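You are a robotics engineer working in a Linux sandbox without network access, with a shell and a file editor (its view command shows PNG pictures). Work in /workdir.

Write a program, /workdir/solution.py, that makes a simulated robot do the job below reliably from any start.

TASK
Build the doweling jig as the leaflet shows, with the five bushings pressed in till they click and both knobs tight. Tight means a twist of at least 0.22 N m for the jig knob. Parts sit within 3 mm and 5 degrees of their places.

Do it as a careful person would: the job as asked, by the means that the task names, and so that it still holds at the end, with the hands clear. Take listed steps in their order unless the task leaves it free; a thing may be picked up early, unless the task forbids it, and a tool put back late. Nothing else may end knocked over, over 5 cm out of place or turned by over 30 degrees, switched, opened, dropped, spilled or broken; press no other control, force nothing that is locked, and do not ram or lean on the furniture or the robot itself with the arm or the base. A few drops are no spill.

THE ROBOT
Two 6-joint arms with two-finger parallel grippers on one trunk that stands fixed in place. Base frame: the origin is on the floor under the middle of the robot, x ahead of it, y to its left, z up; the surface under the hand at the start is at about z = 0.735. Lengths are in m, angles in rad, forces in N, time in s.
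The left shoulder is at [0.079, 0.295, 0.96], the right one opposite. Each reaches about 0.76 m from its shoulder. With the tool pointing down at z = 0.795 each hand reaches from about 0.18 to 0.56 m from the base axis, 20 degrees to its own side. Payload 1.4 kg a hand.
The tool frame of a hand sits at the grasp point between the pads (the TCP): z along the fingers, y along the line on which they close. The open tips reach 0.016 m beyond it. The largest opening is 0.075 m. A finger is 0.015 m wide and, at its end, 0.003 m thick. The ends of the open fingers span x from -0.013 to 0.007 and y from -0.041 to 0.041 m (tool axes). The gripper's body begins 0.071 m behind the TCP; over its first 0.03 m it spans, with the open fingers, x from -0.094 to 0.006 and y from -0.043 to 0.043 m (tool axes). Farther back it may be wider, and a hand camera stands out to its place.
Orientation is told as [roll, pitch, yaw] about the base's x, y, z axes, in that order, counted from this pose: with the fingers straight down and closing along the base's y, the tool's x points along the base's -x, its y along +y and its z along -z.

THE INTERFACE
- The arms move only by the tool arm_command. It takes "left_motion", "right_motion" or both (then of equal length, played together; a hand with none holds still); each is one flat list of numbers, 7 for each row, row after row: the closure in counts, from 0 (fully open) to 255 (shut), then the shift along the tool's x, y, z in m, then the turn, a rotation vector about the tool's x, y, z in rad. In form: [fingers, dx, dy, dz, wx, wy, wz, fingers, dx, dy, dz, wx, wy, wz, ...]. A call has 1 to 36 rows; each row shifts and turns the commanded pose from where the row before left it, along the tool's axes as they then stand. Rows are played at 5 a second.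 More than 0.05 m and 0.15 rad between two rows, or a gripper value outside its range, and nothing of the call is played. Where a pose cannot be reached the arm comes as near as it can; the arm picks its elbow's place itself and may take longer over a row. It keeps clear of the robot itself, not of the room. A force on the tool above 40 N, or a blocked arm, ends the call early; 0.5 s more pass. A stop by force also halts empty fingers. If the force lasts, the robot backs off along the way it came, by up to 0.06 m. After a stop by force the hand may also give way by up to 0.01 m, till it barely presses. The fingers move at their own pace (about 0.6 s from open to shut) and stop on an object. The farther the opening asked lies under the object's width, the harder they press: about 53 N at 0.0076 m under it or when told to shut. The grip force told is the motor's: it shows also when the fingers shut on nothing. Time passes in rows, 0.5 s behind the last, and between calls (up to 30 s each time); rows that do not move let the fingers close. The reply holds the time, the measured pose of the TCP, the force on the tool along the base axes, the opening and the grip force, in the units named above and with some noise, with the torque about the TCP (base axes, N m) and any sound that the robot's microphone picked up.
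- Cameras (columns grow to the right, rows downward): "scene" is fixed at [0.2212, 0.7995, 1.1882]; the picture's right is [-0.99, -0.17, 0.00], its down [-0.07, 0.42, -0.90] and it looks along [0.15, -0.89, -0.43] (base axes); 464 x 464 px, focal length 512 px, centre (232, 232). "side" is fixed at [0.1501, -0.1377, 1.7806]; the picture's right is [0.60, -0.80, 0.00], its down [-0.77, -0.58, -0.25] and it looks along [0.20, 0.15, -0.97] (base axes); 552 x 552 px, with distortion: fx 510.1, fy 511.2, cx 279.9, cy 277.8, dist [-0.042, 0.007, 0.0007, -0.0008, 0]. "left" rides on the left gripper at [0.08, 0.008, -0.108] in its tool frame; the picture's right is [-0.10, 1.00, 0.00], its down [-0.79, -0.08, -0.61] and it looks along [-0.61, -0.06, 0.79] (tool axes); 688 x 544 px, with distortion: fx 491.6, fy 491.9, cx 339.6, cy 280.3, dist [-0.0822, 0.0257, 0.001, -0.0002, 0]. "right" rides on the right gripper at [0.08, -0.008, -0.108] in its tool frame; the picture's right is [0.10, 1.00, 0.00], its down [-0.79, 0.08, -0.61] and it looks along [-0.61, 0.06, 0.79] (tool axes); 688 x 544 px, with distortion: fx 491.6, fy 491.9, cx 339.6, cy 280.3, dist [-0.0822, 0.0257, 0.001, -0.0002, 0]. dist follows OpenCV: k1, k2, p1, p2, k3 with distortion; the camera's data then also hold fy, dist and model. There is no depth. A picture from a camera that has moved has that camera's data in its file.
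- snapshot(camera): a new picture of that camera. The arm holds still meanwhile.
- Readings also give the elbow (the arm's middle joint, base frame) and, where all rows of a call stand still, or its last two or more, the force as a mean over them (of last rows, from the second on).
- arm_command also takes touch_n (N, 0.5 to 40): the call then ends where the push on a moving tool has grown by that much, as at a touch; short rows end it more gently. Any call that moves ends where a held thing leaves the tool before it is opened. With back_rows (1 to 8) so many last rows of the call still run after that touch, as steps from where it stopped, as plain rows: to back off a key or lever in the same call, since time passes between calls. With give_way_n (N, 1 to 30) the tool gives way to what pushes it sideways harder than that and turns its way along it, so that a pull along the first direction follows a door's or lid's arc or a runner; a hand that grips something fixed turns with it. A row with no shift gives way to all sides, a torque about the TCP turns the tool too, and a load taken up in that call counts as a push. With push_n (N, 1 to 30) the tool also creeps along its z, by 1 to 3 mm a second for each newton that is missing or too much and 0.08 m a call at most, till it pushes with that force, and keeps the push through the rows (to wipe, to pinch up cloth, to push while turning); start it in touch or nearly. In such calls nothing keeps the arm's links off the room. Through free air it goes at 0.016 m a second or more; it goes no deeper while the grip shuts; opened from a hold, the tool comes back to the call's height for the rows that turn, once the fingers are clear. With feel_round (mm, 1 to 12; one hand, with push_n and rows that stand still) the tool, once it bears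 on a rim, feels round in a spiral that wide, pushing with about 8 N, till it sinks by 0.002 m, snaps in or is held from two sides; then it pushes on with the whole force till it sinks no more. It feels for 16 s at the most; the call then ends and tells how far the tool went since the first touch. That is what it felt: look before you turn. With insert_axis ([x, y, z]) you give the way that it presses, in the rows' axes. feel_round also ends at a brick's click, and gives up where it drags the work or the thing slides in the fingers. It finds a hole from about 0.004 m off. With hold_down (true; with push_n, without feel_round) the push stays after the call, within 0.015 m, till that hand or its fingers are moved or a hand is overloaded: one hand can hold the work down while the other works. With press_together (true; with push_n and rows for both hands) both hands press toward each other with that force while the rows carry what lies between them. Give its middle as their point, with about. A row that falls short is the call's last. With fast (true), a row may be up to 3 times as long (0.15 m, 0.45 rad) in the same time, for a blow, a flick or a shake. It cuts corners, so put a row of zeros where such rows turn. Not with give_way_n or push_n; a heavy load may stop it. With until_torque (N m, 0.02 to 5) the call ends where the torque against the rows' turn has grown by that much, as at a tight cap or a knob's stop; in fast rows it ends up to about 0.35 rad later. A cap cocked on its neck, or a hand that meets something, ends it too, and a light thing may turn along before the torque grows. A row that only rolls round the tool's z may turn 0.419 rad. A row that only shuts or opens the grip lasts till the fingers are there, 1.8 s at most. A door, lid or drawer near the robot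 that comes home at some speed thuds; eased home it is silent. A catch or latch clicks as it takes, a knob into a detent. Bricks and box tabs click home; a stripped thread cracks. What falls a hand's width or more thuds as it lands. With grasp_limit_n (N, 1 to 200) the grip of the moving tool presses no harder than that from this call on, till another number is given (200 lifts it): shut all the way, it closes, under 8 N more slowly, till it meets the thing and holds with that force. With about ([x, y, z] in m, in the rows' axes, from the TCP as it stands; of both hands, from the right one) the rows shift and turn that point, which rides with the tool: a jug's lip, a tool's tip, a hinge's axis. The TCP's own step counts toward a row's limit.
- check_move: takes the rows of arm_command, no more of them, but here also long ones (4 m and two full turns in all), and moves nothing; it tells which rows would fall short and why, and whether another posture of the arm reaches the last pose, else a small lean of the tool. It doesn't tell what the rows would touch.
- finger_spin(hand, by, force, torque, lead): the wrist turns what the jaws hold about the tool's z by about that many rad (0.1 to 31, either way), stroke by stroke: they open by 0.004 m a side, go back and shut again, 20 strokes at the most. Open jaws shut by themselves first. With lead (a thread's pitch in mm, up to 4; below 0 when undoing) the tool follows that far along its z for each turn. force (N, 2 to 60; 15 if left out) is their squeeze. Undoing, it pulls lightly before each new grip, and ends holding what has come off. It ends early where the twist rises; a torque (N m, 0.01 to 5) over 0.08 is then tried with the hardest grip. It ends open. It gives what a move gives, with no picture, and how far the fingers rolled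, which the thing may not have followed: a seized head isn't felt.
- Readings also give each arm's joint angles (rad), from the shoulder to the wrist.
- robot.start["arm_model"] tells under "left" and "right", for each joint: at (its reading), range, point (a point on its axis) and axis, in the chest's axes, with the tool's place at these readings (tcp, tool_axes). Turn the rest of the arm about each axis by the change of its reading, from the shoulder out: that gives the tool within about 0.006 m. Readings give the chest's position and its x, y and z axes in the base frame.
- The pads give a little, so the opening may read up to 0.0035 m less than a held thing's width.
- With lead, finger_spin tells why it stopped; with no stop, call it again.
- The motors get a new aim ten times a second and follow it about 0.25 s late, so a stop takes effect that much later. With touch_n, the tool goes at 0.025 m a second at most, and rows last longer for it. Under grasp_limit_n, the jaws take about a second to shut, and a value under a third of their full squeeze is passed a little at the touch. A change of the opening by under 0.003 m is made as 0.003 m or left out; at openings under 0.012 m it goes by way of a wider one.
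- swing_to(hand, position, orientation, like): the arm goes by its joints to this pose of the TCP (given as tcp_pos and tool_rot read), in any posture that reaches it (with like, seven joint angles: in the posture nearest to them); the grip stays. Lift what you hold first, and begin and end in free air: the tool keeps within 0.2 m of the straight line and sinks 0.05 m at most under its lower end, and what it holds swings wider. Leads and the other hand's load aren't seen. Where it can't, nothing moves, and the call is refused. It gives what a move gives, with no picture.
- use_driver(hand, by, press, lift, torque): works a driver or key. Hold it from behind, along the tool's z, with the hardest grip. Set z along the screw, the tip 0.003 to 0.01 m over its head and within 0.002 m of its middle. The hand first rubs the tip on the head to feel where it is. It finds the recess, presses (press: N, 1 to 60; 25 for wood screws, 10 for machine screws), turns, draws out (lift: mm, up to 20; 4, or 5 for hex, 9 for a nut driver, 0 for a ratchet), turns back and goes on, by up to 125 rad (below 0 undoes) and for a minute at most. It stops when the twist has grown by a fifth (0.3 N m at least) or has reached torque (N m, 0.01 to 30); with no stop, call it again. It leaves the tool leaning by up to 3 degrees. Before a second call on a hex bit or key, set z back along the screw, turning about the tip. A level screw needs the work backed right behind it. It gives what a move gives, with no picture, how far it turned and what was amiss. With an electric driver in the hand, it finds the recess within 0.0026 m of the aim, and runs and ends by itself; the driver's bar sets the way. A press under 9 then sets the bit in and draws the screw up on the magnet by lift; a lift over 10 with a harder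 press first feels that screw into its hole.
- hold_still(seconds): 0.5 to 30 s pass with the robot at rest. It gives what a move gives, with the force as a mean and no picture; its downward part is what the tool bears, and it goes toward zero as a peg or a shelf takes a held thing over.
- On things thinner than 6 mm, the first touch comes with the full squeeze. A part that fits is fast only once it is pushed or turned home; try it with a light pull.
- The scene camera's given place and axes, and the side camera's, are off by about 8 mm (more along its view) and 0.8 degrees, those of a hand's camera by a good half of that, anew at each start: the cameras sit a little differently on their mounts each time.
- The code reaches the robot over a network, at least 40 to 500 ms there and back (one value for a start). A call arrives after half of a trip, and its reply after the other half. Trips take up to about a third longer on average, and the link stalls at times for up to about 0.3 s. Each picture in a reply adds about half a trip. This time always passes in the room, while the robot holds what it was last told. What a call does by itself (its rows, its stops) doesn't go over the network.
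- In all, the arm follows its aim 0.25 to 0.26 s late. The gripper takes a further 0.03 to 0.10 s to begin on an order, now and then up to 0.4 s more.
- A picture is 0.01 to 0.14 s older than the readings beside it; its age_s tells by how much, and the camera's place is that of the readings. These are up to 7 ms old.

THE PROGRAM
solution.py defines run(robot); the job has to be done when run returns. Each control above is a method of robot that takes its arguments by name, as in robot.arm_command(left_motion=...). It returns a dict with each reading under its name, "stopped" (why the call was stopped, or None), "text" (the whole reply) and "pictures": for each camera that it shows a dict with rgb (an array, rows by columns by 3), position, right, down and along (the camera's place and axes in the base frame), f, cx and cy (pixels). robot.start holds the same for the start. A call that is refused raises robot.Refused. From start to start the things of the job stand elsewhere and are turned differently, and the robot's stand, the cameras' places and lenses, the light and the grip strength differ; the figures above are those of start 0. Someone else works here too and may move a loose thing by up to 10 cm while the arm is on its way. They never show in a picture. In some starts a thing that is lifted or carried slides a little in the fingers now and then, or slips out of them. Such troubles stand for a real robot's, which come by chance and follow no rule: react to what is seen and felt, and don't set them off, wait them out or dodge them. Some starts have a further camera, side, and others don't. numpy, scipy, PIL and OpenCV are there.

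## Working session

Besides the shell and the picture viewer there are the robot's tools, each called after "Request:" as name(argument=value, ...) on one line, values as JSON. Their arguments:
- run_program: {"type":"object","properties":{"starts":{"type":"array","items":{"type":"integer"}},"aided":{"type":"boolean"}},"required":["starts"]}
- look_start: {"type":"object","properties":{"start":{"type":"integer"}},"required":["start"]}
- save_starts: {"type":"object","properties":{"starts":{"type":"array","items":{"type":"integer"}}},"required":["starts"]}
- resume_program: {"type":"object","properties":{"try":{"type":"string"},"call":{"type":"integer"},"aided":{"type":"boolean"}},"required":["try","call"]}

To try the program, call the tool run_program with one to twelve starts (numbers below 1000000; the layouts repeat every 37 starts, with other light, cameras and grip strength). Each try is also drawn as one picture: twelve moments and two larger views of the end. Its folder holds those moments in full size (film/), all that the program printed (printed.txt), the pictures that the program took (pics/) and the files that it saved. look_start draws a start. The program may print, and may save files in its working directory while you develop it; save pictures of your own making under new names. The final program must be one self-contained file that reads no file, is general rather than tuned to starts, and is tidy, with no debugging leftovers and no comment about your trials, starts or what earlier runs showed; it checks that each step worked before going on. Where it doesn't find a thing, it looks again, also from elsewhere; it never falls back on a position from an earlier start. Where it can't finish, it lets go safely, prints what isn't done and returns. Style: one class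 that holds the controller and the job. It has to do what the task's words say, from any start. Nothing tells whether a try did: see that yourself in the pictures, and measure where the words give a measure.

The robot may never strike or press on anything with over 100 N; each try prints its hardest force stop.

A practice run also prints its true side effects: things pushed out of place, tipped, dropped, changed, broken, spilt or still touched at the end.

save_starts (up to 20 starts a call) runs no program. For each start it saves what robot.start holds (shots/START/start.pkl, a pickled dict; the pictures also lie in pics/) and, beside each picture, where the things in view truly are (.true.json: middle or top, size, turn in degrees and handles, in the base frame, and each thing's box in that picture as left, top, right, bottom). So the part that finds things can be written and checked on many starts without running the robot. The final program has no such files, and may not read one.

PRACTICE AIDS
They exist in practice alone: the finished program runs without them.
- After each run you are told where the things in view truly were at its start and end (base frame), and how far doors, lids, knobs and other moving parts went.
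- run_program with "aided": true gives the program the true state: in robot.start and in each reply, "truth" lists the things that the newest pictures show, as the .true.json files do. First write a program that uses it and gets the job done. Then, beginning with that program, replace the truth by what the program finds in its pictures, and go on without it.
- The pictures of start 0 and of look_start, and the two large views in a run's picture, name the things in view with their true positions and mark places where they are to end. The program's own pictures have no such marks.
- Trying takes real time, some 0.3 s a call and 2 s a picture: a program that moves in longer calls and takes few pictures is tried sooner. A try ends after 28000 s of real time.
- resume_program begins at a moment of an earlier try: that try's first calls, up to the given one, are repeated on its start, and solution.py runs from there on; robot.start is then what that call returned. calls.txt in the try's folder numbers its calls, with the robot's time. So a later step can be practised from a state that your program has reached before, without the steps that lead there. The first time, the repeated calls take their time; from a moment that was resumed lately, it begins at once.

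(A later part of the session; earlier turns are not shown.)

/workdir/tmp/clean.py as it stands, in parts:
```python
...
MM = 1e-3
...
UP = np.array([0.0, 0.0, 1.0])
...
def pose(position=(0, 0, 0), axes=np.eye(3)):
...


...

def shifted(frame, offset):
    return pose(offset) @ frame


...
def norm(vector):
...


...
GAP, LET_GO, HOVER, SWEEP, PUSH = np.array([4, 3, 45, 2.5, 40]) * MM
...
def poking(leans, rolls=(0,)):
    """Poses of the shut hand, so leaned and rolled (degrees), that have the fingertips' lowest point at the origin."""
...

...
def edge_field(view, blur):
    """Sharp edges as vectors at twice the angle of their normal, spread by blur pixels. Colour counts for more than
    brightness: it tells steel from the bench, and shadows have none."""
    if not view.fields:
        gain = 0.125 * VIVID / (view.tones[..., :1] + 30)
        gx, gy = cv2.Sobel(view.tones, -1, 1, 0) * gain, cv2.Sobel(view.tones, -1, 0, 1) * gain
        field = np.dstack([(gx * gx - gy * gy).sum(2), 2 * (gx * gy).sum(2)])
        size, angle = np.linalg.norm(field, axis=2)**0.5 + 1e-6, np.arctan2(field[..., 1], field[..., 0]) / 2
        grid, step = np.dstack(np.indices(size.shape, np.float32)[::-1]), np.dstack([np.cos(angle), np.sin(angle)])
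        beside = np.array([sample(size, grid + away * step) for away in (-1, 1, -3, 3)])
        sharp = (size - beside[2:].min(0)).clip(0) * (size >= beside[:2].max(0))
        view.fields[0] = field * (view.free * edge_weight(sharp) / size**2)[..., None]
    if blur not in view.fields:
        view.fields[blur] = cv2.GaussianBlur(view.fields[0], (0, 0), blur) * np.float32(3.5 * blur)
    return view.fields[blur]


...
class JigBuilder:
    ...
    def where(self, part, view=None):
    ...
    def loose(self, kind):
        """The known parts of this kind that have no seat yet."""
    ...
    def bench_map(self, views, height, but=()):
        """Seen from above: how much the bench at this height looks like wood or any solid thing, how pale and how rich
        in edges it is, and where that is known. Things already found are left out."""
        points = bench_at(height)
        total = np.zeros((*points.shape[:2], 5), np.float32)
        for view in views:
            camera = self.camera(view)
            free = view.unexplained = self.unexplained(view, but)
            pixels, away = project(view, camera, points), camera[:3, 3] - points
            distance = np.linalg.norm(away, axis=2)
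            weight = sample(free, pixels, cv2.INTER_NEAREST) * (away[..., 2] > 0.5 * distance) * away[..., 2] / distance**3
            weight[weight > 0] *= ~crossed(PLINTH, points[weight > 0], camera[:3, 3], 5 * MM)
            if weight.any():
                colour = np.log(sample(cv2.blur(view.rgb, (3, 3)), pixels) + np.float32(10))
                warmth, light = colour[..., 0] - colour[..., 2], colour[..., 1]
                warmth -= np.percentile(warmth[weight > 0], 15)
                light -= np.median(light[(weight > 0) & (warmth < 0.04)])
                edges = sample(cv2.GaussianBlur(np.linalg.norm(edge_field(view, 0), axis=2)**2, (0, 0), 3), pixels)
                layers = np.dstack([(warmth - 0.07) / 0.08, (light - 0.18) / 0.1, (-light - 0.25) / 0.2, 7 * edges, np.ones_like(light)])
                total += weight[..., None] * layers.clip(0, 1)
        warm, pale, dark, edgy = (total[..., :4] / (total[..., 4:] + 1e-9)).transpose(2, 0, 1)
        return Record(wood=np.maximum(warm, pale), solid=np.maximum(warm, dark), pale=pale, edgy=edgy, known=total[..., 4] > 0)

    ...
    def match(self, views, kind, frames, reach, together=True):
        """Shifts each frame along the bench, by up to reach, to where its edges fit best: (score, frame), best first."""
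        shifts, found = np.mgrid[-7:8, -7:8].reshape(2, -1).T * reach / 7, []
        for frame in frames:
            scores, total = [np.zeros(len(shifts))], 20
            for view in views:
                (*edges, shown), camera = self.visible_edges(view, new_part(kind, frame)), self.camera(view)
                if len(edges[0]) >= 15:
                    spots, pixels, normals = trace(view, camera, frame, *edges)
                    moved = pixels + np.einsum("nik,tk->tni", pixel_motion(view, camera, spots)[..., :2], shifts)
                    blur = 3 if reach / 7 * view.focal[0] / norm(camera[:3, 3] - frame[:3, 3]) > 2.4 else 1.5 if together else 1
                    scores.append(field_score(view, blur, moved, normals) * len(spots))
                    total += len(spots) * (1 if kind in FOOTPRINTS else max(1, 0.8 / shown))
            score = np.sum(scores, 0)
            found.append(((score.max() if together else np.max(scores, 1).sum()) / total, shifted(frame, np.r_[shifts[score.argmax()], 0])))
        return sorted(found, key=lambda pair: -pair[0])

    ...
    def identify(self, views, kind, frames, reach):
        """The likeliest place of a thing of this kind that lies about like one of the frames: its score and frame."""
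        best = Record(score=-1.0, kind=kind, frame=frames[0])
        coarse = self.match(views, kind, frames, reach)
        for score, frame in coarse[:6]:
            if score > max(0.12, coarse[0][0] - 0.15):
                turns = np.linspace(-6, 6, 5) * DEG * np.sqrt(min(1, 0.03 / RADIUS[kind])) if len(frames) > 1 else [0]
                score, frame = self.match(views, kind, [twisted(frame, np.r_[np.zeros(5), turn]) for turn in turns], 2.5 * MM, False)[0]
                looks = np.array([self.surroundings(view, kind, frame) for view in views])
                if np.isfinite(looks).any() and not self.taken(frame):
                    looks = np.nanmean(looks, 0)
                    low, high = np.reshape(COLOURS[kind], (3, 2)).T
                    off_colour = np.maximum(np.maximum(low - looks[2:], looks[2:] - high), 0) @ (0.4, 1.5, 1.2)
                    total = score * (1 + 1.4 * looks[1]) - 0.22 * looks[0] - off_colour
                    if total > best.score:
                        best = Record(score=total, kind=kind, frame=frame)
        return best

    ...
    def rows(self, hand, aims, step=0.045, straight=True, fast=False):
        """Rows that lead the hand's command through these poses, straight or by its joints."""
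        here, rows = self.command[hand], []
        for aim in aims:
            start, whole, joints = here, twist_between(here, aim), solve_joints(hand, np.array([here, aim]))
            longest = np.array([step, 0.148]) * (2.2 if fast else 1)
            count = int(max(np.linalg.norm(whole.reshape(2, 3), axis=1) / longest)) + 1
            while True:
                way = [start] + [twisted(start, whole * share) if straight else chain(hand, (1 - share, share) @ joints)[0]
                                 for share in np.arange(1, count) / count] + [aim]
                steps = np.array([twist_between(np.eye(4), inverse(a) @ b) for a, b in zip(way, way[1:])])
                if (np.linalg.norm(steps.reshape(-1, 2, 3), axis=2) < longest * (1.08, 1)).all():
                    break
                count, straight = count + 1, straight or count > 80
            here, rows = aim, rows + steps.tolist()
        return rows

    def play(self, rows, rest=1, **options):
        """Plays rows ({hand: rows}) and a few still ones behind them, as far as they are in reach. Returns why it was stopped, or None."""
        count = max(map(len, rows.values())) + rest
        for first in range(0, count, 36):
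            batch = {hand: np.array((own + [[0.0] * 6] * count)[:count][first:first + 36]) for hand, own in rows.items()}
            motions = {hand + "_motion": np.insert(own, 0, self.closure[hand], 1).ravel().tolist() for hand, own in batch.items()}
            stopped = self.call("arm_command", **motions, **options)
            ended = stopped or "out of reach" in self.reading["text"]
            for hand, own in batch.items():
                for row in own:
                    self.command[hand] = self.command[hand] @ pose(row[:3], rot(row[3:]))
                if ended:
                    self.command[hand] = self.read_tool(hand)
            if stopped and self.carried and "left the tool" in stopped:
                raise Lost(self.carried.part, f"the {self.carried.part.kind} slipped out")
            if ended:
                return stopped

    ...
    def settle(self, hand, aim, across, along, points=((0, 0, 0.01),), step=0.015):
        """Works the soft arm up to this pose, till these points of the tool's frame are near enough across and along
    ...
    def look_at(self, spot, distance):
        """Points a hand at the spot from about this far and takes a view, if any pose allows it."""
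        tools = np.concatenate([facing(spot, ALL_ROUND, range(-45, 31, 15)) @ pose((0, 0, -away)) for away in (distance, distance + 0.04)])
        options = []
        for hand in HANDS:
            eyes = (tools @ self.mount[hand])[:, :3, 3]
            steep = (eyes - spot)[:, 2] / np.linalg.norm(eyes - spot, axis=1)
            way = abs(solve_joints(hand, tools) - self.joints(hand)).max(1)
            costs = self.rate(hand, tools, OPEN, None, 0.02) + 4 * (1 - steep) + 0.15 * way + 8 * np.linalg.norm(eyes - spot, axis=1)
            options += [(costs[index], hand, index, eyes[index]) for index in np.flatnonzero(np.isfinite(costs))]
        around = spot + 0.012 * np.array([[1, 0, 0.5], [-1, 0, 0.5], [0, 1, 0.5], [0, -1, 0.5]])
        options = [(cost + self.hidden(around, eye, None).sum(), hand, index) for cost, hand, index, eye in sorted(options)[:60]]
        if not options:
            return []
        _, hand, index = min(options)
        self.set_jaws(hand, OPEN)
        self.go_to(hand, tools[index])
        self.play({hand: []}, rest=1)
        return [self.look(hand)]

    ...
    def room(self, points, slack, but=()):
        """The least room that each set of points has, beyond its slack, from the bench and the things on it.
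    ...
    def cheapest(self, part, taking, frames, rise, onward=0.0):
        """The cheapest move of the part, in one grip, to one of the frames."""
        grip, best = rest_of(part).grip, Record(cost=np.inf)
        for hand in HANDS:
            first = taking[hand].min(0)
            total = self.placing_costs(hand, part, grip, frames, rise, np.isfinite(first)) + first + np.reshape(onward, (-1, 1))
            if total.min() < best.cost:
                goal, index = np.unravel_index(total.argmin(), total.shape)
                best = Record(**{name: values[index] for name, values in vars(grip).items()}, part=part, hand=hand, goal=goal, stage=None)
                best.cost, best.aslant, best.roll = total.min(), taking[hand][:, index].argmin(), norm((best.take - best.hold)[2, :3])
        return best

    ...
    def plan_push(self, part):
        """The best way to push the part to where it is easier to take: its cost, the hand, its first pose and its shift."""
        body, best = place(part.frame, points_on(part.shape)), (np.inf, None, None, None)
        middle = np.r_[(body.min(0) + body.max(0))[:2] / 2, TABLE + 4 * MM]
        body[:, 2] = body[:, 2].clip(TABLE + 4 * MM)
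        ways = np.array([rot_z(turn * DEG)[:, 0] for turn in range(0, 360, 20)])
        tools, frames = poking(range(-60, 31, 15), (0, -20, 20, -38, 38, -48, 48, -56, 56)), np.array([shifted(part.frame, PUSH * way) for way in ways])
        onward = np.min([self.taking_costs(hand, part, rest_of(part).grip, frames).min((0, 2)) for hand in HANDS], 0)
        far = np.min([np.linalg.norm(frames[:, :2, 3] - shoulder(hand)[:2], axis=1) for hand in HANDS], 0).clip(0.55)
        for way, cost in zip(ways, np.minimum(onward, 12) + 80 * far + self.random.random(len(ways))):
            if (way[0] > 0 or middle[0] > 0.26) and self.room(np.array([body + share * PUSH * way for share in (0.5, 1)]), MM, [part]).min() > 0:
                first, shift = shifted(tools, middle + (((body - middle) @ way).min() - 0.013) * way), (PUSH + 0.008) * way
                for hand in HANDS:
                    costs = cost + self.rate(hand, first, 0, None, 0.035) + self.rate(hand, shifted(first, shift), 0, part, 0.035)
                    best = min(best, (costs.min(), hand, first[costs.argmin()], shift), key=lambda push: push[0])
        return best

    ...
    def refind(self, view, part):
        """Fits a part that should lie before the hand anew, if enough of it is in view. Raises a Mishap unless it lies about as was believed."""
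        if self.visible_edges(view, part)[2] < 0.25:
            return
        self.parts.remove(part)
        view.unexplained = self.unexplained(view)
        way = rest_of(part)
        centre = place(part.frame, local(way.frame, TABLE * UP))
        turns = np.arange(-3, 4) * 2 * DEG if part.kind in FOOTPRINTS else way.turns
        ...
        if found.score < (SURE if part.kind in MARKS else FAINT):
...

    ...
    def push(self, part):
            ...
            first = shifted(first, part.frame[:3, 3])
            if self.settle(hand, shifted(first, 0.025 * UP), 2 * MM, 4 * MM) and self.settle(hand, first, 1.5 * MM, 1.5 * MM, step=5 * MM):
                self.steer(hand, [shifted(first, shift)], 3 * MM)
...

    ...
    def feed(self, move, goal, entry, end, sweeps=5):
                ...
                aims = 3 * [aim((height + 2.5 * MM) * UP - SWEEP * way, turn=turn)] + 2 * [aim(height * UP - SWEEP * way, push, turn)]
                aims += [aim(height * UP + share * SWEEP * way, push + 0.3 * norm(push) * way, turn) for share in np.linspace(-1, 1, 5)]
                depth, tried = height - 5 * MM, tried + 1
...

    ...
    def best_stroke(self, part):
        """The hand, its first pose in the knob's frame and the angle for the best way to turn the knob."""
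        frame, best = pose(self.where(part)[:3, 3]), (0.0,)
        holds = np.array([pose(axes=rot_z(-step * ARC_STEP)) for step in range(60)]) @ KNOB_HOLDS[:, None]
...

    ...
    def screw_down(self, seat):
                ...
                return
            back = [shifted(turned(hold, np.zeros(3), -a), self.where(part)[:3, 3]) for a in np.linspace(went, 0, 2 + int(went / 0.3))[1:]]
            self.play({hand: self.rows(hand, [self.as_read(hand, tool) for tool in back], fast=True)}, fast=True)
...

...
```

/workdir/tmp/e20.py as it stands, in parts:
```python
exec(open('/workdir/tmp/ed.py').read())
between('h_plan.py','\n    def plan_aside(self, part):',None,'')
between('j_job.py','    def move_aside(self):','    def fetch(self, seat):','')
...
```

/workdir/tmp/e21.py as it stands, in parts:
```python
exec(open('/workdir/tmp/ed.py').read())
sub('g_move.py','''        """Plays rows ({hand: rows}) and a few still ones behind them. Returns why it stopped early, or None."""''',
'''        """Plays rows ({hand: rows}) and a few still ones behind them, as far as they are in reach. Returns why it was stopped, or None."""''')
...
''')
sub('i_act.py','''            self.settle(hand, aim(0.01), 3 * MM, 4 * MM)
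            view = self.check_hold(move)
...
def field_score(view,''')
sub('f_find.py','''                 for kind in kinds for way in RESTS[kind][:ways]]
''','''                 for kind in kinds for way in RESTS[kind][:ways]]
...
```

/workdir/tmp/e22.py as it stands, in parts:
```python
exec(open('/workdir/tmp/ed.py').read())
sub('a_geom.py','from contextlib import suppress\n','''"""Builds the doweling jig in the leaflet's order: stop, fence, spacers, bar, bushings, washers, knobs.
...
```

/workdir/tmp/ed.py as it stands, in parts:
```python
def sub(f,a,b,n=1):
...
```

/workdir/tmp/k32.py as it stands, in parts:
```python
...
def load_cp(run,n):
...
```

```bash
cd /workdir; export OMP_NUM_THREADS=1; cat > tmp/e23.py <<'E'
exec(open('/workdir/tmp/ed.py').read())
def brk(f,a,b,indent): sub(f,a+' '+b,a+'\n'+' '*indent+b)
brk('f_find.py','(-light - 0.25) / 0.2,','7 * edges',36)
brk('f_find.py','np.max(scores, 1).sum()) / total,','shifted(frame',26)
brk('f_find.py','for turn in turns],','2.5 * MM, False)[0]',42)
brk('g_move.py','as far as they are in reach.','Returns why',8)
brk('g_move.py','@ pose((0, 0, -away))','for away in',32)
brk('h_plan.py','in vars(grip).items()},','part=part',30)
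sub('h_plan.py','tools, frames = poking(range(-60, 31, 15), (0, -20, 20, -38, 38, -48, 48, -56, 56)), np.array(','tools = poking(range(-60, 31, 15), (0, -20, 20, -38, 38, -48, 48, -56, 56))\n        frames = np.array(')
sub('h_plan.py','''            if (way[0] > 0 or middle[0] > 0.26) and self.room(np.array([body + share * PUSH * way for share in (0.5, 1)]), MM, [part]).min() > 0:''',
'''            swept = np.array([body + share * PUSH * way for share in (0.5, 1)])
            if (way[0] > 0 or middle[0] > 0.26) and self.room(swept, MM, [part]).min() > 0:''')
brk('i_act.py','if enough of it is in view.','Raises a Mishap',8)
sub('i_act.py','''            if self.settle(hand, shifted(first, 0.025 * UP), 2 * MM, 4 * MM) and self.settle(hand, first, 1.5 * MM, 1.5 * MM, step=5 * MM):''',
'''            if (self.settle(hand, shifted(first, 0.025 * UP), 2 * MM, 4 * MM)
                    and self.settle(hand, first, 1.5 * MM, 1.5 * MM, step=5 * MM)):''')
brk('i_act.py','0.3 * norm(push) * way, turn)','for share in',25)
brk('i_act.py','self.where(part)[:3, 3])','for a in np.linspace(went',20)
E
python3 tmp/e23.py; cat dev/[a-m]_*.py > solution.py; python3 -m py_compile solution.py; python3 - <<'E'
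import ast,difflib
a,b=(ast.unparse(ast.parse(open(f).read())).split('\n') for f in('/workdir/tmp/clean.py','/workdir/solution.py'))
for l in difflib.unified_diff(a,b,lineterm='',n=0):
    if l[0] in '+-': print(l[:150])
E
cp solution.py tmp/final_candidate.py; md5sum solution.py; cat > tmp/k41.py <<'E'
__name__='x'
exec(open('/workdir/tmp/k32.py').read())
J=load_cp('027_start180',662); r=J.plan_push(J.loose('knob')[0]); print(r[0],r[1],r[3])
E
python3 tmp/k41.py; free -m | head -2; df -h /workdir | tail -1
```

```text
--- 
+++ 
-        """Plays rows ({hand: rows}) and a few still ones behind them, as far as they are in reach. Returns why it was stopped, or None."""
+        """Plays rows ({hand: rows}) and a few still ones behind them, as far as they are in reach.
+        Returns why it was stopped, or None."""
-        tools, frames = (poking(range(-60, 31, 15), (0, -20, 20, -38, 38, -48, 48, -56, 56)), np.array([shifted(part.frame, PUSH * way) for way in wa
+        tools = poking(range(-60, 31, 15), (0, -20, 20, -38, 38, -48, 48, -56, 56))
+        frames = np.array([shifted(part.frame, PUSH * way) for way in ways])
-            if (way[0] > 0 or middle[0] > 0.26) and self.room(np.array([body + share * PUSH * way for share in (0.5, 1)]), MM, [part]).min() > 0:
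+            swept = np.array([body + share * PUSH * way for share in (0.5, 1)])
+            if (way[0] > 0 or middle[0] > 0.26) and self.room(swept, MM, [part]).min() > 0:
-        """Fits a part that should lie before the hand anew, if enough of it is in view. Raises a Mishap unless it lies about as was believed."""
+        """Fits a part that should lie before the hand anew, if enough of it is in view.
+        Raises a Mishap unless it lies about as was believed."""
55c2a6d77ab81dc0a3d77f88c0e00382  solution.py
inf None None
               total        used        free      shared  buff/cache   available
Mem:            3984         397        3461          13         402        3587
/dev/vda        252G   18G   65G  21% /
```

Request:
run_program(starts=[2000,2002,2004,2011,2014,2017,2025,2027,2032,2034], aided=false)

```text
start 2000: the program ran to its end; ended at 1203 s after 727 calls; force stops 0; side effects: none; picture: runs/032_start2000/film.png
truly, at the start (base frame, m): jig bed middle [0.482, -0.04, 0.79], turned -97.0 degrees; jig fence middle [0.587, -0.126, 0.751], turned 90.0 degrees; jig stop middle [0.382, -0.26, 0.749], turned 151.0 degrees; guide bar middle [0.313, 0.03, 0.745], turned -105.0 degrees; turned spacer middle [0.417, 0.197, 0.755], turned 11.0 degrees; thick jig washer middle [0.618, 0.002, 0.739], turned -108.0 degrees; turned spacer middle [0.339, 0.208, 0.755], turned -7.0 degrees; thick jig washer middle [0.481, -0.298, 0.739], turned 121.0 degrees; small drill bushing middle [0.471, 0.311, 0.743], turned -127.0 degrees; medium drill bushing middle [0.624, 0.194, 0.744], turned -8.0 degrees; large drill bushing middle [0.338, 0.285, 0.748], turned 95.0 degrees; medium drill bushing middle [0.403, 0.135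, 0.744], turned -77.0 degrees; small drill bushing middle [0.626, 0.255, 0.743], turned 89.0 degrees; jig knob middle [0.461, -0.232, 0.748], turned 119.0 degrees; jig knob middle [0.335, -0.154, 0.748], turned 180.0 degrees; bushing holder middle [0.528, 0.193, 0.748], turned -97.0 degrees
truly, at the end (base frame, m): jig bed middle [0.483, -0.042, 0.79], turned -98.0 degrees; jig fence middle [0.511, -0.046, 0.783], turned 82.0 degrees; jig stop middle [0.478, 0.029, 0.781], turned 83.0 degrees; guide bar middle [0.476, -0.041, 0.817], turned -98.0 degrees; turned spacer middle [0.461, -0.15, 0.787], turned -43.0 degrees; thick jig washer middle [0.46, -0.15, 0.831], turned -106.0 degrees; turned spacer middle [0.49, 0.068, 0.787], turned -150.0 degrees; thick jig washer middle [0.49, 0.068, 0.831], turned 81.0 degrees; small drill bushing middle [0.484, 0.021, 0.824], turned 83.0 degrees; medium drill bushing middle [0.471, -0.073, 0.824], turned -159.0 degrees; large drill bushing middle [0.476, -0.041, 0.824], turned 147.0 degrees; medium drill bushing middle [0.48, -0.008, 0.824], turned -172.0 degrees; small drill bushing middle [0.467, -0.102, 0.824], turned 132.0 degrees; jig knob middle [0.46, -0.15, 0.848], turned -138.0 degrees; jig knob middle [0.49, 0.068, 0.848], turned 171.0 degrees; raised panel middle [0.416, 0.46, 0.746], turned -93.0 degrees
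The jig is built.

start 2002: the program ran to its end; ended at 1275 s after 728 calls; force stops 0; side effects: none; picture: runs/032_start2002/film.png
truly, at the start (base frame, m): jig bed middle [0.481, -0.24, 0.79], turned -97.0 degrees; jig fence middle [0.595, -0.272, 0.751], turned -88.0 degrees; jig stop middle [0.349, -0.404, 0.749], turned -119.0 degrees; guide bar middle [0.332, -0.188, 0.745], turned -109.0 degrees; turned spacer middle [0.433, 0.052, 0.755], turned -5.0 degrees; thick jig washer middle [0.622, -0.561, 0.739], turned 5.0 degrees; turned spacer middle [0.424, 0.117, 0.755], turned 96.0 degrees; thick jig washer middle [0.421, -0.45, 0.739], turned -2.0 degrees; small drill bushing middle [0.632, -0.076, 0.743], turned 90.0 degrees; medium drill bushing middle [0.391, -0.001, 0.744], turned 100.0 degrees; large drill bushing middle [0.372, 0.097, 0.748], turned -138.0 degrees; medium drill bushing middle [0.347, -0.024, 0.744], turned 41.0 degrees; small drill bushing middle [0.594, 0.09, 0.743], turned -64.0 degrees; jig knob middle [0.549, -0.458, 0.748], turned -30.0 degrees; jig knob middle [0.477, -0.458, 0.748], turned -84.0 degrees; knob stile middle [0.415, 0.477, 0.756], turned 83.0 degrees
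truly, at the end (base frame, m): jig bed middle [0.481, -0.239, 0.79], turned -96.0 degrees; jig fence middle [0.509, -0.242, 0.783], turned -96.0 degrees; jig stop middle [0.474, -0.168, 0.781], turned -96.0 degrees; guide bar middle [0.474, -0.238, 0.817], turned 84.0 degrees; turned spacer middle [0.485, -0.128, 0.787], turned -28.0 degrees; thick jig washer middle [0.463, -0.347, 0.831], turned 43.0 degrees; turned spacer middle [0.462, -0.348, 0.787], turned 30.0 degrees; thick jig washer middle [0.485, -0.129, 0.831], turned -118.0 degrees; small drill bushing middle [0.467, -0.3, 0.824], turned -92.0 degrees; medium drill bushing middle [0.47, -0.271, 0.824], turned -98.0 degrees; large drill bushing middle [0.474, -0.238, 0.824], turned -39.0 degrees; medium drill bushing middle [0.477, -0.205, 0.824], turned -81.0 degrees; small drill bushing middle [0.48, -0.177, 0.824], turned 140.0 degrees; jig knob middle [0.462, -0.347, 0.848], turned -55.0 degrees; jig knob middle [0.484, -0.128, 0.848], turned 115.0 degrees; knob stile middle [0.415, 0.477, 0.756], turned 83.0 degrees
The jig is built.

start 2004: the program ran to its end; ended at 1418 s after 764 calls; force stops 0; side effects: none; picture: runs/032_start2004/film.png
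truly, at the start (base frame, m): jig bed middle [0.382, -0.14, 0.79], turned -96.0 degrees; jig fence middle [0.512, -0.124, 0.751], turned -85.0 degrees; jig stop middle [0.448, -0.433, 0.749], turned 121.0 degrees; guide bar middle [0.247, -0.149, 0.745], turned -95.0 degrees; turned spacer middle [0.486, 0.013, 0.755], turned -91.0 degrees; thick jig washer middle [0.179, -0.42, 0.739], turned -55.0 degrees; turned spacer middle [0.335, 0.181, 0.755], turned 52.0 degrees; thick jig washer middle [0.183, -0.295, 0.739], turned -103.0 degrees; small drill bushing middle [0.543, 0.07, 0.743], turned -41.0 degrees; medium drill bushing middle [0.414, 0.223, 0.744], turned 132.0 degrees; large drill bushing middle [0.328, 0.11, 0.748], turned -45.0 degrees; medium drill bushing middle [0.26, 0.098, 0.744], turned 79.0 degrees; small drill bushing middle [0.495, 0.189, 0.743], turned 22.0 degrees; jig knob middle [0.367, -0.395, 0.748], turned 87.0 degrees; jig knob middle [0.253, -0.408, 0.748], turned -129.0 degrees; bushing holder middle [0.437, 0.112, 0.748], turned -96.0 degrees
truly, at the end (base frame, m): jig bed middle [0.383, -0.139, 0.79], turned -94.0 degrees; jig fence middle [0.41, -0.141, 0.783], turned -94.0 degrees; jig stop middle [0.373, -0.069, 0.781], turned 86.0 degrees; guide bar middle [0.375, -0.138, 0.817], turned -94.0 degrees; turned spacer middle [0.368, -0.249, 0.787], turned -78.0 degrees; thick jig washer middle [0.367, -0.249, 0.831], turned -132.0 degrees; turned spacer middle [0.382, -0.029, 0.787], turned 32.0 degrees; thick jig washer middle [0.382, -0.03, 0.831], turned 62.0 degrees; small drill bushing middle [0.379, -0.076, 0.824], turned -154.0 degrees; medium drill bushing middle [0.373, -0.171, 0.824], turned -80.0 degrees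; large drill bushing middle [0.375, -0.138, 0.824], turned 73.0 degrees; medium drill bushing middle [0.377, -0.105, 0.824], turned -80.0 degrees; small drill bushing middle [0.371, -0.2, 0.824], turned -70.0 degrees; jig knob middle [0.367, -0.249, 0.848], turned -74.0 degrees; jig knob middle [0.382, -0.029, 0.848], turned -85.0 degrees; raised panel middle [0.316, 0.36, 0.746], turned -93.0 degrees
Trying again: the fingers did not get the small bushing squarely.
The jig is built.

start 2011: the program ran to its end; ended at 1379 s after 807 calls; force stops 0; side effects: none; picture: runs/032_start2011/film.png
truly, at the start (base frame, m): jig bed middle [0.482, -0.14, 0.79], turned -97.0 degrees; jig fence middle [0.619, -0.212, 0.751], turned -95.0 degrees; jig stop middle [0.367, -0.379, 0.749], turned 46.0 degrees; guide bar middle [0.362, -0.127, 0.745], turned -98.0 degrees; turned spacer middle [0.3, 0.059, 0.755], turned 12.0 degrees; thick jig washer middle [0.293, -0.066, 0.739], turned 126.0 degrees; turned spacer middle [0.598, -0.052, 0.755], turned -2.0 degrees; thick jig washer middle [0.58, -0.391, 0.739], turned 1.0 degrees; small drill bushing middle [0.512, 0.086, 0.743], turned -36.0 degrees; medium drill bushing middle [0.351, 0.037, 0.744], turned -132.0 degrees; large drill bushing middle [0.406, 0.09, 0.748], turned -111.0 degrees; medium drill bushing middle [0.427, 0.212, 0.744], turned 166.0 degrees; small drill bushing middle [0.348, 0.111, 0.743], turned 149.0 degrees; jig knob middle [0.562, -0.448, 0.748], turned -94.0 degrees; jig knob middle [0.284, -0.149, 0.748], turned 80.0 degrees; bushing holder middle [0.567, 0.092, 0.748], turned -85.0 degrees
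truly, at the end (base frame, m): jig bed middle [0.476, -0.14, 0.79], turned -96.0 degrees; jig fence middle [0.504, -0.143, 0.783], turned -96.0 degrees; jig stop middle [0.469, -0.069, 0.781], turned 84.0 degrees; guide bar middle [0.468, -0.139, 0.817], turned -96.0 degrees; turned spacer middle [0.48, -0.029, 0.787], turned -25.0 degrees; thick jig washer middle [0.48, -0.03, 0.831], turned 56.0 degrees; turned spacer middle [0.456, -0.249, 0.787], turned -45.0 degrees; thick jig washer middle [0.456, -0.248, 0.831], turned 25.0 degrees; small drill bushing middle [0.475, -0.077, 0.824], turned -157.0 degrees; medium drill bushing middle [0.472, -0.106, 0.824], turned 174.0 degrees; large drill bushing middle [0.468, -0.139, 0.824], turned -133.0 degrees; medium drill bushing middle [0.464, -0.172, 0.824], turned -86.0 degrees; small drill bushing middle [0.461, -0.201, 0.824], turned -82.0 degrees; jig knob middle [0.456, -0.248, 0.848], turned -112.0 degrees; jig knob middle [0.48, -0.03, 0.848], turned -17.0 degrees; knob stile middle [0.415, 0.577, 0.756], turned 83.0 degrees
The jig is built.

start 2014: the program ran to its end; ended at 1453 s after 723 calls; force stops 0; side effects: none; picture: runs/032_start2014/film.png
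truly, at the start (base frame, m): jig bed middle [0.382, -0.19, 0.79], turned -96.0 degrees; jig fence middle [0.501, -0.327, 0.751], turned -98.0 degrees; jig stop middle [0.238, -0.362, 0.749], turned -56.0 degrees; guide bar middle [0.262, -0.177, 0.745], turned -98.0 degrees; turned spacer middle [0.258, 0.076, 0.755], turned 13.0 degrees; thick jig washer middle [0.432, -0.463, 0.739], turned -175.0 degrees; turned spacer middle [0.533, 0.059, 0.755], turned 120.0 degrees; thick jig washer middle [0.246, -0.462, 0.739], turned 91.0 degrees; small drill bushing middle [0.53, 0.125, 0.743], turned -153.0 degrees; medium drill bushing middle [0.486, -0.107, 0.744], turned -180.0 degrees; large drill bushing middle [0.323, 0.086, 0.748], turned 127.0 degrees; medium drill bushing middle [0.289, 0.003, 0.744], turned -79.0 degrees; small drill bushing middle [0.525, -0.178, 0.743], turned -16.0 degrees; jig knob middle [0.334, -0.44, 0.748], turned 75.0 degrees; bushing holder middle [0.428, 0.043, 0.748], turned -96.0 degrees; raised panel middle [0.316, 0.31, 0.746], turned -93.0 degrees
truly, at the end (base frame, m): jig bed middle [0.381, -0.188, 0.79], turned -95.0 degrees; jig fence middle [0.409, -0.191, 0.783], turned -95.0 degrees; jig stop middle [0.373, -0.117, 0.781], turned -95.0 degrees; guide bar middle [0.374, -0.188, 0.817], turned -95.0 degrees; turned spacer middle [0.383, -0.077, 0.787], turned 6.0 degrees; thick jig washer middle [0.364, -0.297, 0.831], turned 47.0 degrees; turned spacer middle [0.364, -0.297, 0.787], turned 152.0 degrees; thick jig washer middle [0.383, -0.077, 0.831], turned -176.0 degrees; small drill bushing middle [0.379, -0.126, 0.824], turned 133.0 degrees; medium drill bushing middle [0.371, -0.221, 0.824], turned -85.0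 degrees; medium drill bushing middle [0.377, -0.155, 0.824], turned -171.0 degrees; small drill bushing middle [0.368, -0.249, 0.824], turned -87.0 degrees; jig knob middle [0.364, -0.297, 0.848], turned 32.0 degrees; jig knob middle [0.383, -0.078, 0.848], turned -51.0 degrees; knob stile middle [0.314, 0.527, 0.756], turned 84.0 degrees; raised panel middle [0.316, 0.31, 0.746], turned -93.0 degrees
The jig is built.

start 2017: the program ran to its end; ended at 1371 s after 860 calls; force stops 0; side effects: none; picture: runs/032_start2017/film.png
truly, at the start (base frame, m): jig bed middle [0.482, -0.14, 0.79], turned -97.0 degrees; jig fence middle [0.583, -0.152, 0.751], turned -96.0 degrees; jig stop middle [0.501, -0.321, 0.749], turned -81.0 degrees; guide bar middle [0.355, -0.138, 0.745], turned -94.0 degrees; turned spacer middle [0.373, 0.028, 0.755], turned 68.0 degrees; thick jig washer middle [0.294, -0.171, 0.739], turned -27.0 degrees; turned spacer middle [0.45, 0.209, 0.755], turned -63.0 degrees; thick jig washer middle [0.391, -0.329, 0.739], turned 49.0 degrees; small drill bushing middle [0.45, 0.075, 0.743], turned 146.0 degrees; medium drill bushing middle [0.655, 0.096, 0.744], turned -101.0 degrees; large drill bushing middle [0.599, -0.009, 0.748], turned -129.0 degrees; medium drill bushing middle [0.638, -0.258, 0.744], turned -88.0 degrees; small drill bushing middle [0.613, 0.073, 0.743], turned -25.0 degrees; jig knob middle [0.477, -0.421, 0.748], turned -66.0 degrees; jig knob middle [0.371, -0.393, 0.748], turned -125.0 degrees; bushing holder middle [0.528, 0.093, 0.748], turned -97.0 degrees
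truly, at the end (base frame, m): jig bed middle [0.479, -0.14, 0.79], turned -96.0 degrees; jig fence middle [0.507, -0.143, 0.783], turned -96.0 degrees; jig stop middle [0.472, -0.069, 0.781], turned -96.0 degrees; guide bar middle [0.472, -0.14, 0.817], turned -96.0 degrees; turned spacer middle [0.483, -0.03, 0.787], turned 32.0 degrees; thick jig washer middle [0.483, -0.03, 0.831], turned -148.0 degrees; turned spacer middle [0.46, -0.249, 0.787], turned 136.0 degrees; thick jig washer middle [0.46, -0.249, 0.831], turned 56.0 degrees; small drill bushing middle [0.465, -0.202, 0.824], turned -85.0 degrees; medium drill bushing middle [0.468, -0.173, 0.824], turned -84.0 degrees; large drill bushing middle [0.472, -0.14, 0.824], turned -135.0 degrees; medium drill bushing middle [0.475, -0.107, 0.824], turned -91.0 degrees; small drill bushing middle [0.478, -0.078, 0.824], turned -154.0 degrees; jig knob middle [0.46, -0.249, 0.848], turned 138.0 degrees; jig knob middle [0.483, -0.03, 0.848], turned -53.0 degrees; raised panel middle [0.416, 0.36, 0.746], turned -93.0 degrees
Trying again: something is in the way of the left hand.
The jig is built.

start 2025: the program ran to its end; ended at 1481 s after 800 calls; force stops 0; side effects: none; picture: runs/032_start2025/film.png
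truly, at the start (base frame, m): jig bed middle [0.531, -0.24, 0.79], turned -97.0 degrees; jig fence middle [0.649, -0.222, 0.751], turned -105.0 degrees; jig stop middle [0.67, -0.354, 0.749], turned -77.0 degrees; guide bar middle [0.402, -0.221, 0.745], turned -91.0 degrees; turned spacer middle [0.339, -0.305, 0.755], turned -45.0 degrees; thick jig washer middle [0.583, -0.503, 0.739], turned -166.0 degrees; turned spacer middle [0.676, -0.099, 0.755], turned 53.0 degrees; thick jig washer middle [0.528, -0.507, 0.739], turned 6.0 degrees; small drill bushing middle [0.516, 0.019, 0.743], turned -36.0 degrees; medium drill bushing middle [0.667, -0.033, 0.744], turned -56.0 degrees; large drill bushing middle [0.385, -0.025, 0.748], turned -151.0 degrees; medium drill bushing middle [0.503, 0.105, 0.744], turned 1.0 degrees; small drill bushing middle [0.438, 0.097, 0.743], turned 176.0 degrees; jig knob middle [0.394, -0.467, 0.748], turned 177.0 degrees; jig knob middle [0.466, -0.596, 0.748], turned -132.0 degrees; knob stile middle [0.465, 0.477, 0.756], turned 83.0 degrees
truly, at the end (base frame, m): jig bed middle [0.529, -0.241, 0.79], turned -95.0 degrees; jig fence middle [0.557, -0.244, 0.783], turned -95.0 degrees; jig stop middle [0.52, -0.17, 0.781], turned -95.0 degrees; guide bar middle [0.522, -0.241, 0.817], turned -95.0 degrees; turned spacer middle [0.531, -0.131, 0.787], turned 84.0 degrees; thick jig washer middle [0.513, -0.35, 0.831], turned -142.0 degrees; turned spacer middle [0.512, -0.35, 0.787], turned 33.0 degrees; thick jig washer middle [0.531, -0.131, 0.831], turned -89.0 degrees; small drill bushing middle [0.527, -0.179, 0.824], turned 153.0 degrees; medium drill bushing middle [0.519, -0.274, 0.824], turned -83.0 degrees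; large drill bushing middle [0.522, -0.241, 0.824], turned 23.0 degrees; medium drill bushing middle [0.524, -0.208, 0.824], turned -95.0 degrees; small drill bushing middle [0.517, -0.303, 0.824], turned -105.0 degrees; jig knob middle [0.53, -0.131, 0.848], turned 116.0 degrees; jig knob middle [0.512, -0.35, 0.848], turned -174.0 degrees; knob stile middle [0.465, 0.477, 0.756], turned 83.0 degrees
Trying again: something is in the way of the right hand.
The jig is built.

start 2027: the program ran to its end; ended at 1258 s after 794 calls; force stops 0; side effects: none; picture: runs/032_start2027/film.png
truly, at the start (base frame, m): jig bed middle [0.382, -0.14, 0.79], turned -97.0 degrees; jig fence middle [0.496, -0.183, 0.751], turned 79.0 degrees; jig stop middle [0.229, -0.369, 0.749], turned 51.0 degrees; guide bar middle [0.262, -0.127, 0.745], turned -98.0 degrees; turned spacer middle [0.518, 0.043, 0.755], turned 126.0 degrees; thick jig washer middle [0.419, -0.458, 0.739], turned 137.0 degrees; turned spacer middle [0.554, 0.188, 0.755], turned -108.0 degrees; thick jig washer middle [0.186, -0.139, 0.739], turned 137.0 degrees; small drill bushing middle [0.351, 0.117, 0.743], turned 152.0 degrees; medium drill bushing middle [0.528, -0.043, 0.744], turned 171.0 degrees; large drill bushing middle [0.331, 0.212, 0.748], turned -28.0 degrees; medium drill bushing middle [0.305, 0.041, 0.744], turned -153.0 degrees; small drill bushing middle [0.266, 0.138, 0.743], turned 132.0 degrees; jig knob middle [0.37, -0.365, 0.748], turned 179.0 degrees; jig knob middle [0.458, -0.362, 0.748], turned 155.0 degrees; bushing holder middle [0.428, 0.093, 0.748], turned -97.0 degrees
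truly, at the end (base frame, m): jig bed middle [0.375, -0.136, 0.79], turned -97.0 degrees; jig fence middle [0.403, -0.14, 0.783], turned 82.0 degrees; jig stop middle [0.37, -0.065, 0.781], turned 83.0 degrees; guide bar middle [0.367, -0.135, 0.817], turned -97.0 degrees; turned spacer middle [0.353, -0.244, 0.787], turned 30.0 degrees; thick jig washer middle [0.381, -0.026, 0.831], turned 5.0 degrees; turned spacer middle [0.382, -0.026, 0.787], turned 77.0 degrees; thick jig washer middle [0.353, -0.244, 0.831], turned -94.0 degrees; small drill bushing middle [0.359, -0.196, 0.824], turned -91.0 degrees; medium drill bushing middle [0.363, -0.167, 0.824], turned 175.0 degrees; large drill bushing middle [0.367, -0.135, 0.824], turned 8.0 degrees; medium drill bushing middle [0.371, -0.102, 0.824], turned -172.0 degrees; small drill bushing middle [0.375, -0.073, 0.824], turned 159.0 degrees; jig knob middle [0.382, -0.026, 0.848], turned 18.0 degrees; jig knob middle [0.353, -0.244, 0.848], turned 137.0 degrees; raised panel middle [0.316, 0.36, 0.746], turned -93.0 degrees
The jig is built.

start 2032: the program ran to its end; ended at 1357 s after 858 calls; force stops 0; side effects: none; picture: runs/032_start2032/film.png
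truly, at the start (base frame, m): jig bed middle [0.532, -0.14, 0.79], turned -97.0 degrees; jig fence middle [0.655, -0.124, 0.751], turned -85.0 degrees; jig stop middle [0.463, -0.354, 0.749], turned 152.0 degrees; guide bar middle [0.408, -0.119, 0.745], turned -97.0 degrees; turned spacer middle [0.458, 0.196, 0.755], turned 89.0 degrees; thick jig washer middle [0.557, -0.406, 0.739], turned -74.0 degrees; turned spacer middle [0.392, 0.052, 0.755], turned -83.0 degrees; thick jig washer middle [0.358, -0.424, 0.739], turned 155.0 degrees; small drill bushing middle [0.415, 0.196, 0.743], turned 60.0 degrees; medium drill bushing middle [0.701, 0.132, 0.744], turned 40.0 degrees; large drill bushing middle [0.47, 0.081, 0.748], turned 114.0 degrees; medium drill bushing middle [0.705, 0.194, 0.744], turned 99.0 degrees; small drill bushing middle [0.519, 0.196, 0.743], turned 96.0 degrees; jig knob middle [0.391, -0.316, 0.748], turned -125.0 degrees; jig knob middle [0.64, -0.402, 0.748], turned -159.0 degrees; raised panel middle [0.466, 0.36, 0.746], turned -93.0 degrees
truly, at the end (base frame, m): jig bed middle [0.529, -0.141, 0.79], turned -96.0 degrees; jig fence middle [0.557, -0.144, 0.783], turned -96.0 degrees; jig stop middle [0.522, -0.07, 0.781], turned 83.0 degrees; guide bar middle [0.521, -0.141, 0.817], turned -96.0 degrees; turned spacer middle [0.509, -0.249, 0.787], turned -86.0 degrees; thick jig washer middle [0.51, -0.249, 0.831], turned -59.0 degrees; turned spacer middle [0.533, -0.03, 0.787], turned -118.0 degrees; thick jig washer middle [0.533, -0.03, 0.831], turned -89.0 degrees; small drill bushing middle [0.528, -0.079, 0.824], turned 147.0 degrees; medium drill bushing middle [0.518, -0.173, 0.824], turned -145.0 degrees;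 large drill bushing middle [0.521, -0.141, 0.824], turned 93.0 degrees; medium drill bushing middle [0.525, -0.108, 0.824], turned -130.0 degrees; small drill bushing middle [0.514, -0.202, 0.824], turned -95.0 degrees; jig knob middle [0.533, -0.031, 0.848], turned -44.0 degrees; jig knob middle [0.51, -0.249, 0.848], turned -161.0 degrees; raised panel middle [0.466, 0.36, 0.746], turned -93.0 degrees
The jig is built.

start 2034: the program ran to its end; ended at 1356 s after 797 calls; force stops 0; side effects: none; picture: runs/032_start2034/film.png
truly, at the start (base frame, m): jig bed middle [0.452, -0.194, 0.79], turned 76.0 degrees; jig fence middle [0.528, -0.454, 0.751], turned -36.0 degrees; jig stop middle [0.424, -0.424, 0.749], turned 177.0 degrees; guide bar middle [0.312, -0.177, 0.745], turned -98.0 degrees; turned spacer middle [0.387, 0.067, 0.755], turned 152.0 degrees; thick jig washer middle [0.31, -0.488, 0.739], turned -152.0 degrees; turned spacer middle [0.286, 0.02, 0.755], turned 165.0 degrees; thick jig washer middle [0.576, -0.341, 0.739], turned -1.0 degrees; small drill bushing middle [0.385, 0.151, 0.743], turned -108.0 degrees; medium drill bushing middle [0.586, -0.001, 0.744], turned 42.0 degrees; large drill bushing middle [0.522, 0.14, 0.748], turned -106.0 degrees; medium drill bushing middle [0.618, 0.102, 0.744], turned 99.0 degrees; small drill bushing middle [0.32, 0.077, 0.743], turned -54.0 degrees; jig knob middle [0.235, -0.402, 0.748], turned 49.0 degrees; jig knob middle [0.317, -0.39, 0.748], turned 106.0 degrees; knob stile middle [0.365, 0.527, 0.756], turned 83.0 degrees
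truly, at the end (base frame, m): jig bed middle [0.446, -0.193, 0.79], turned 77.0 degrees; jig fence middle [0.419, -0.187, 0.783], turned 77.0 degrees; jig stop middle [0.446, -0.265, 0.781], turned 77.0 degrees; guide bar middle [0.454, -0.195, 0.817], turned -103.0 degrees; turned spacer middle [0.478, -0.087, 0.787], turned -22.0 degrees; thick jig washer middle [0.431, -0.303, 0.831], turned -94.0 degrees; turned spacer middle [0.43, -0.302, 0.787], turned -52.0 degrees; thick jig washer middle [0.478, -0.088, 0.831], turned -7.0 degrees; small drill bushing middle [0.468, -0.135, 0.824], turned 156.0 degrees; medium drill bushing middle [0.462, -0.163, 0.824], turned 125.0 degrees; large drill bushing middle [0.454, -0.195, 0.824], turned -134.0 degrees; medium drill bushing middle [0.447, -0.227, 0.824], turned 134.0 degrees; small drill bushing middle [0.441, -0.256, 0.824], turned 121.0 degrees; jig knob middle [0.43, -0.302, 0.848], turned 60.0 degrees; jig knob middle [0.478, -0.088, 0.848], turned 47.0 degrees; knob stile middle [0.365, 0.527, 0.756], turned 83.0 degrees
The jig is built.
```

```bash
cd /workdir; md5sum solution.py tmp/final_candidate.py runs/032_start2014/solution.py; ls runs/032_start2014 runs/032_start2014/film; ls runs/032_start2014/pics | tail -4; sed -n '700,723p' runs/032_start2014/calls.txt | cut -c1-160; python3 - <<'E'
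import cv2,glob,numpy as np,os
ims=[]
for d in sorted(glob.glob('/workdir/runs/032_*')):
    f=sorted([g for g in glob.glob(d+'/pics/*.png') if g.endswith(('left.png','right.png'))],key=lambda g:int(os.path.basename(g).split('_')[0]))[-1]
    im=cv2.resize(cv2.imread(f)[::-1,::-1].copy(),(482,381)); cv2.putText(im,d[-4:],(8,370),0,0.8,(0,255,255),2); ims.append(im)
ims+=[ims[0]*0]*2
cv2.imwrite('/workdir/tmp/ends.png',np.vstack([np.hstack(ims[i:i+4]) for i in (0,4,8)]))
E
```

```text
55c2a6d77ab81dc0a3d77f88c0e00382  solution.py
55c2a6d77ab81dc0a3d77f88c0e00382  tmp/final_candidate.py
55c2a6d77ab81dc0a3d77f88c0e00382  runs/032_start2014/solution.py
runs/032_start2014:
calls.txt
film
film.png
pics
printed.txt
solution.py

runs/032_start2014/film:
00_0s.png
01_67s.png
02_104s.png
03_169s.png
04_237s.png
05_331s.png
06_480s.png
07_663s.png
08_860s.png
09_1067s.png
10_1248s.png
11_1453s.png
768_right.json
768_right.png
779_right.json
779_right.png
700 1411.9 s arm_command
701 1413.5 s arm_command
702 1416.8 s arm_command
703 1418.4 s arm_command
704 1419.5 s arm_command
705 1422.1 s arm_command
706 1425.1 s arm_command
707 1426.8 s arm_command
708 1428.2 s arm_command
709 1429.7 s arm_command
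710 1430.1 s snapshot
711 1433.2 s arm_command
712 1434.5 s arm_command
713 1436.1 s arm_command
714 1437.5 s arm_command
715 1439.0 s arm_command
716 1440.6 s arm_command
717 1442.2 s arm_command
718 1443.7 s arm_command
719 1445.5 s arm_command
720 1447.0 s arm_command
721 1447.5 s snapshot
722 1449.2 s arm_command
723 1452.8 s arm_command
```

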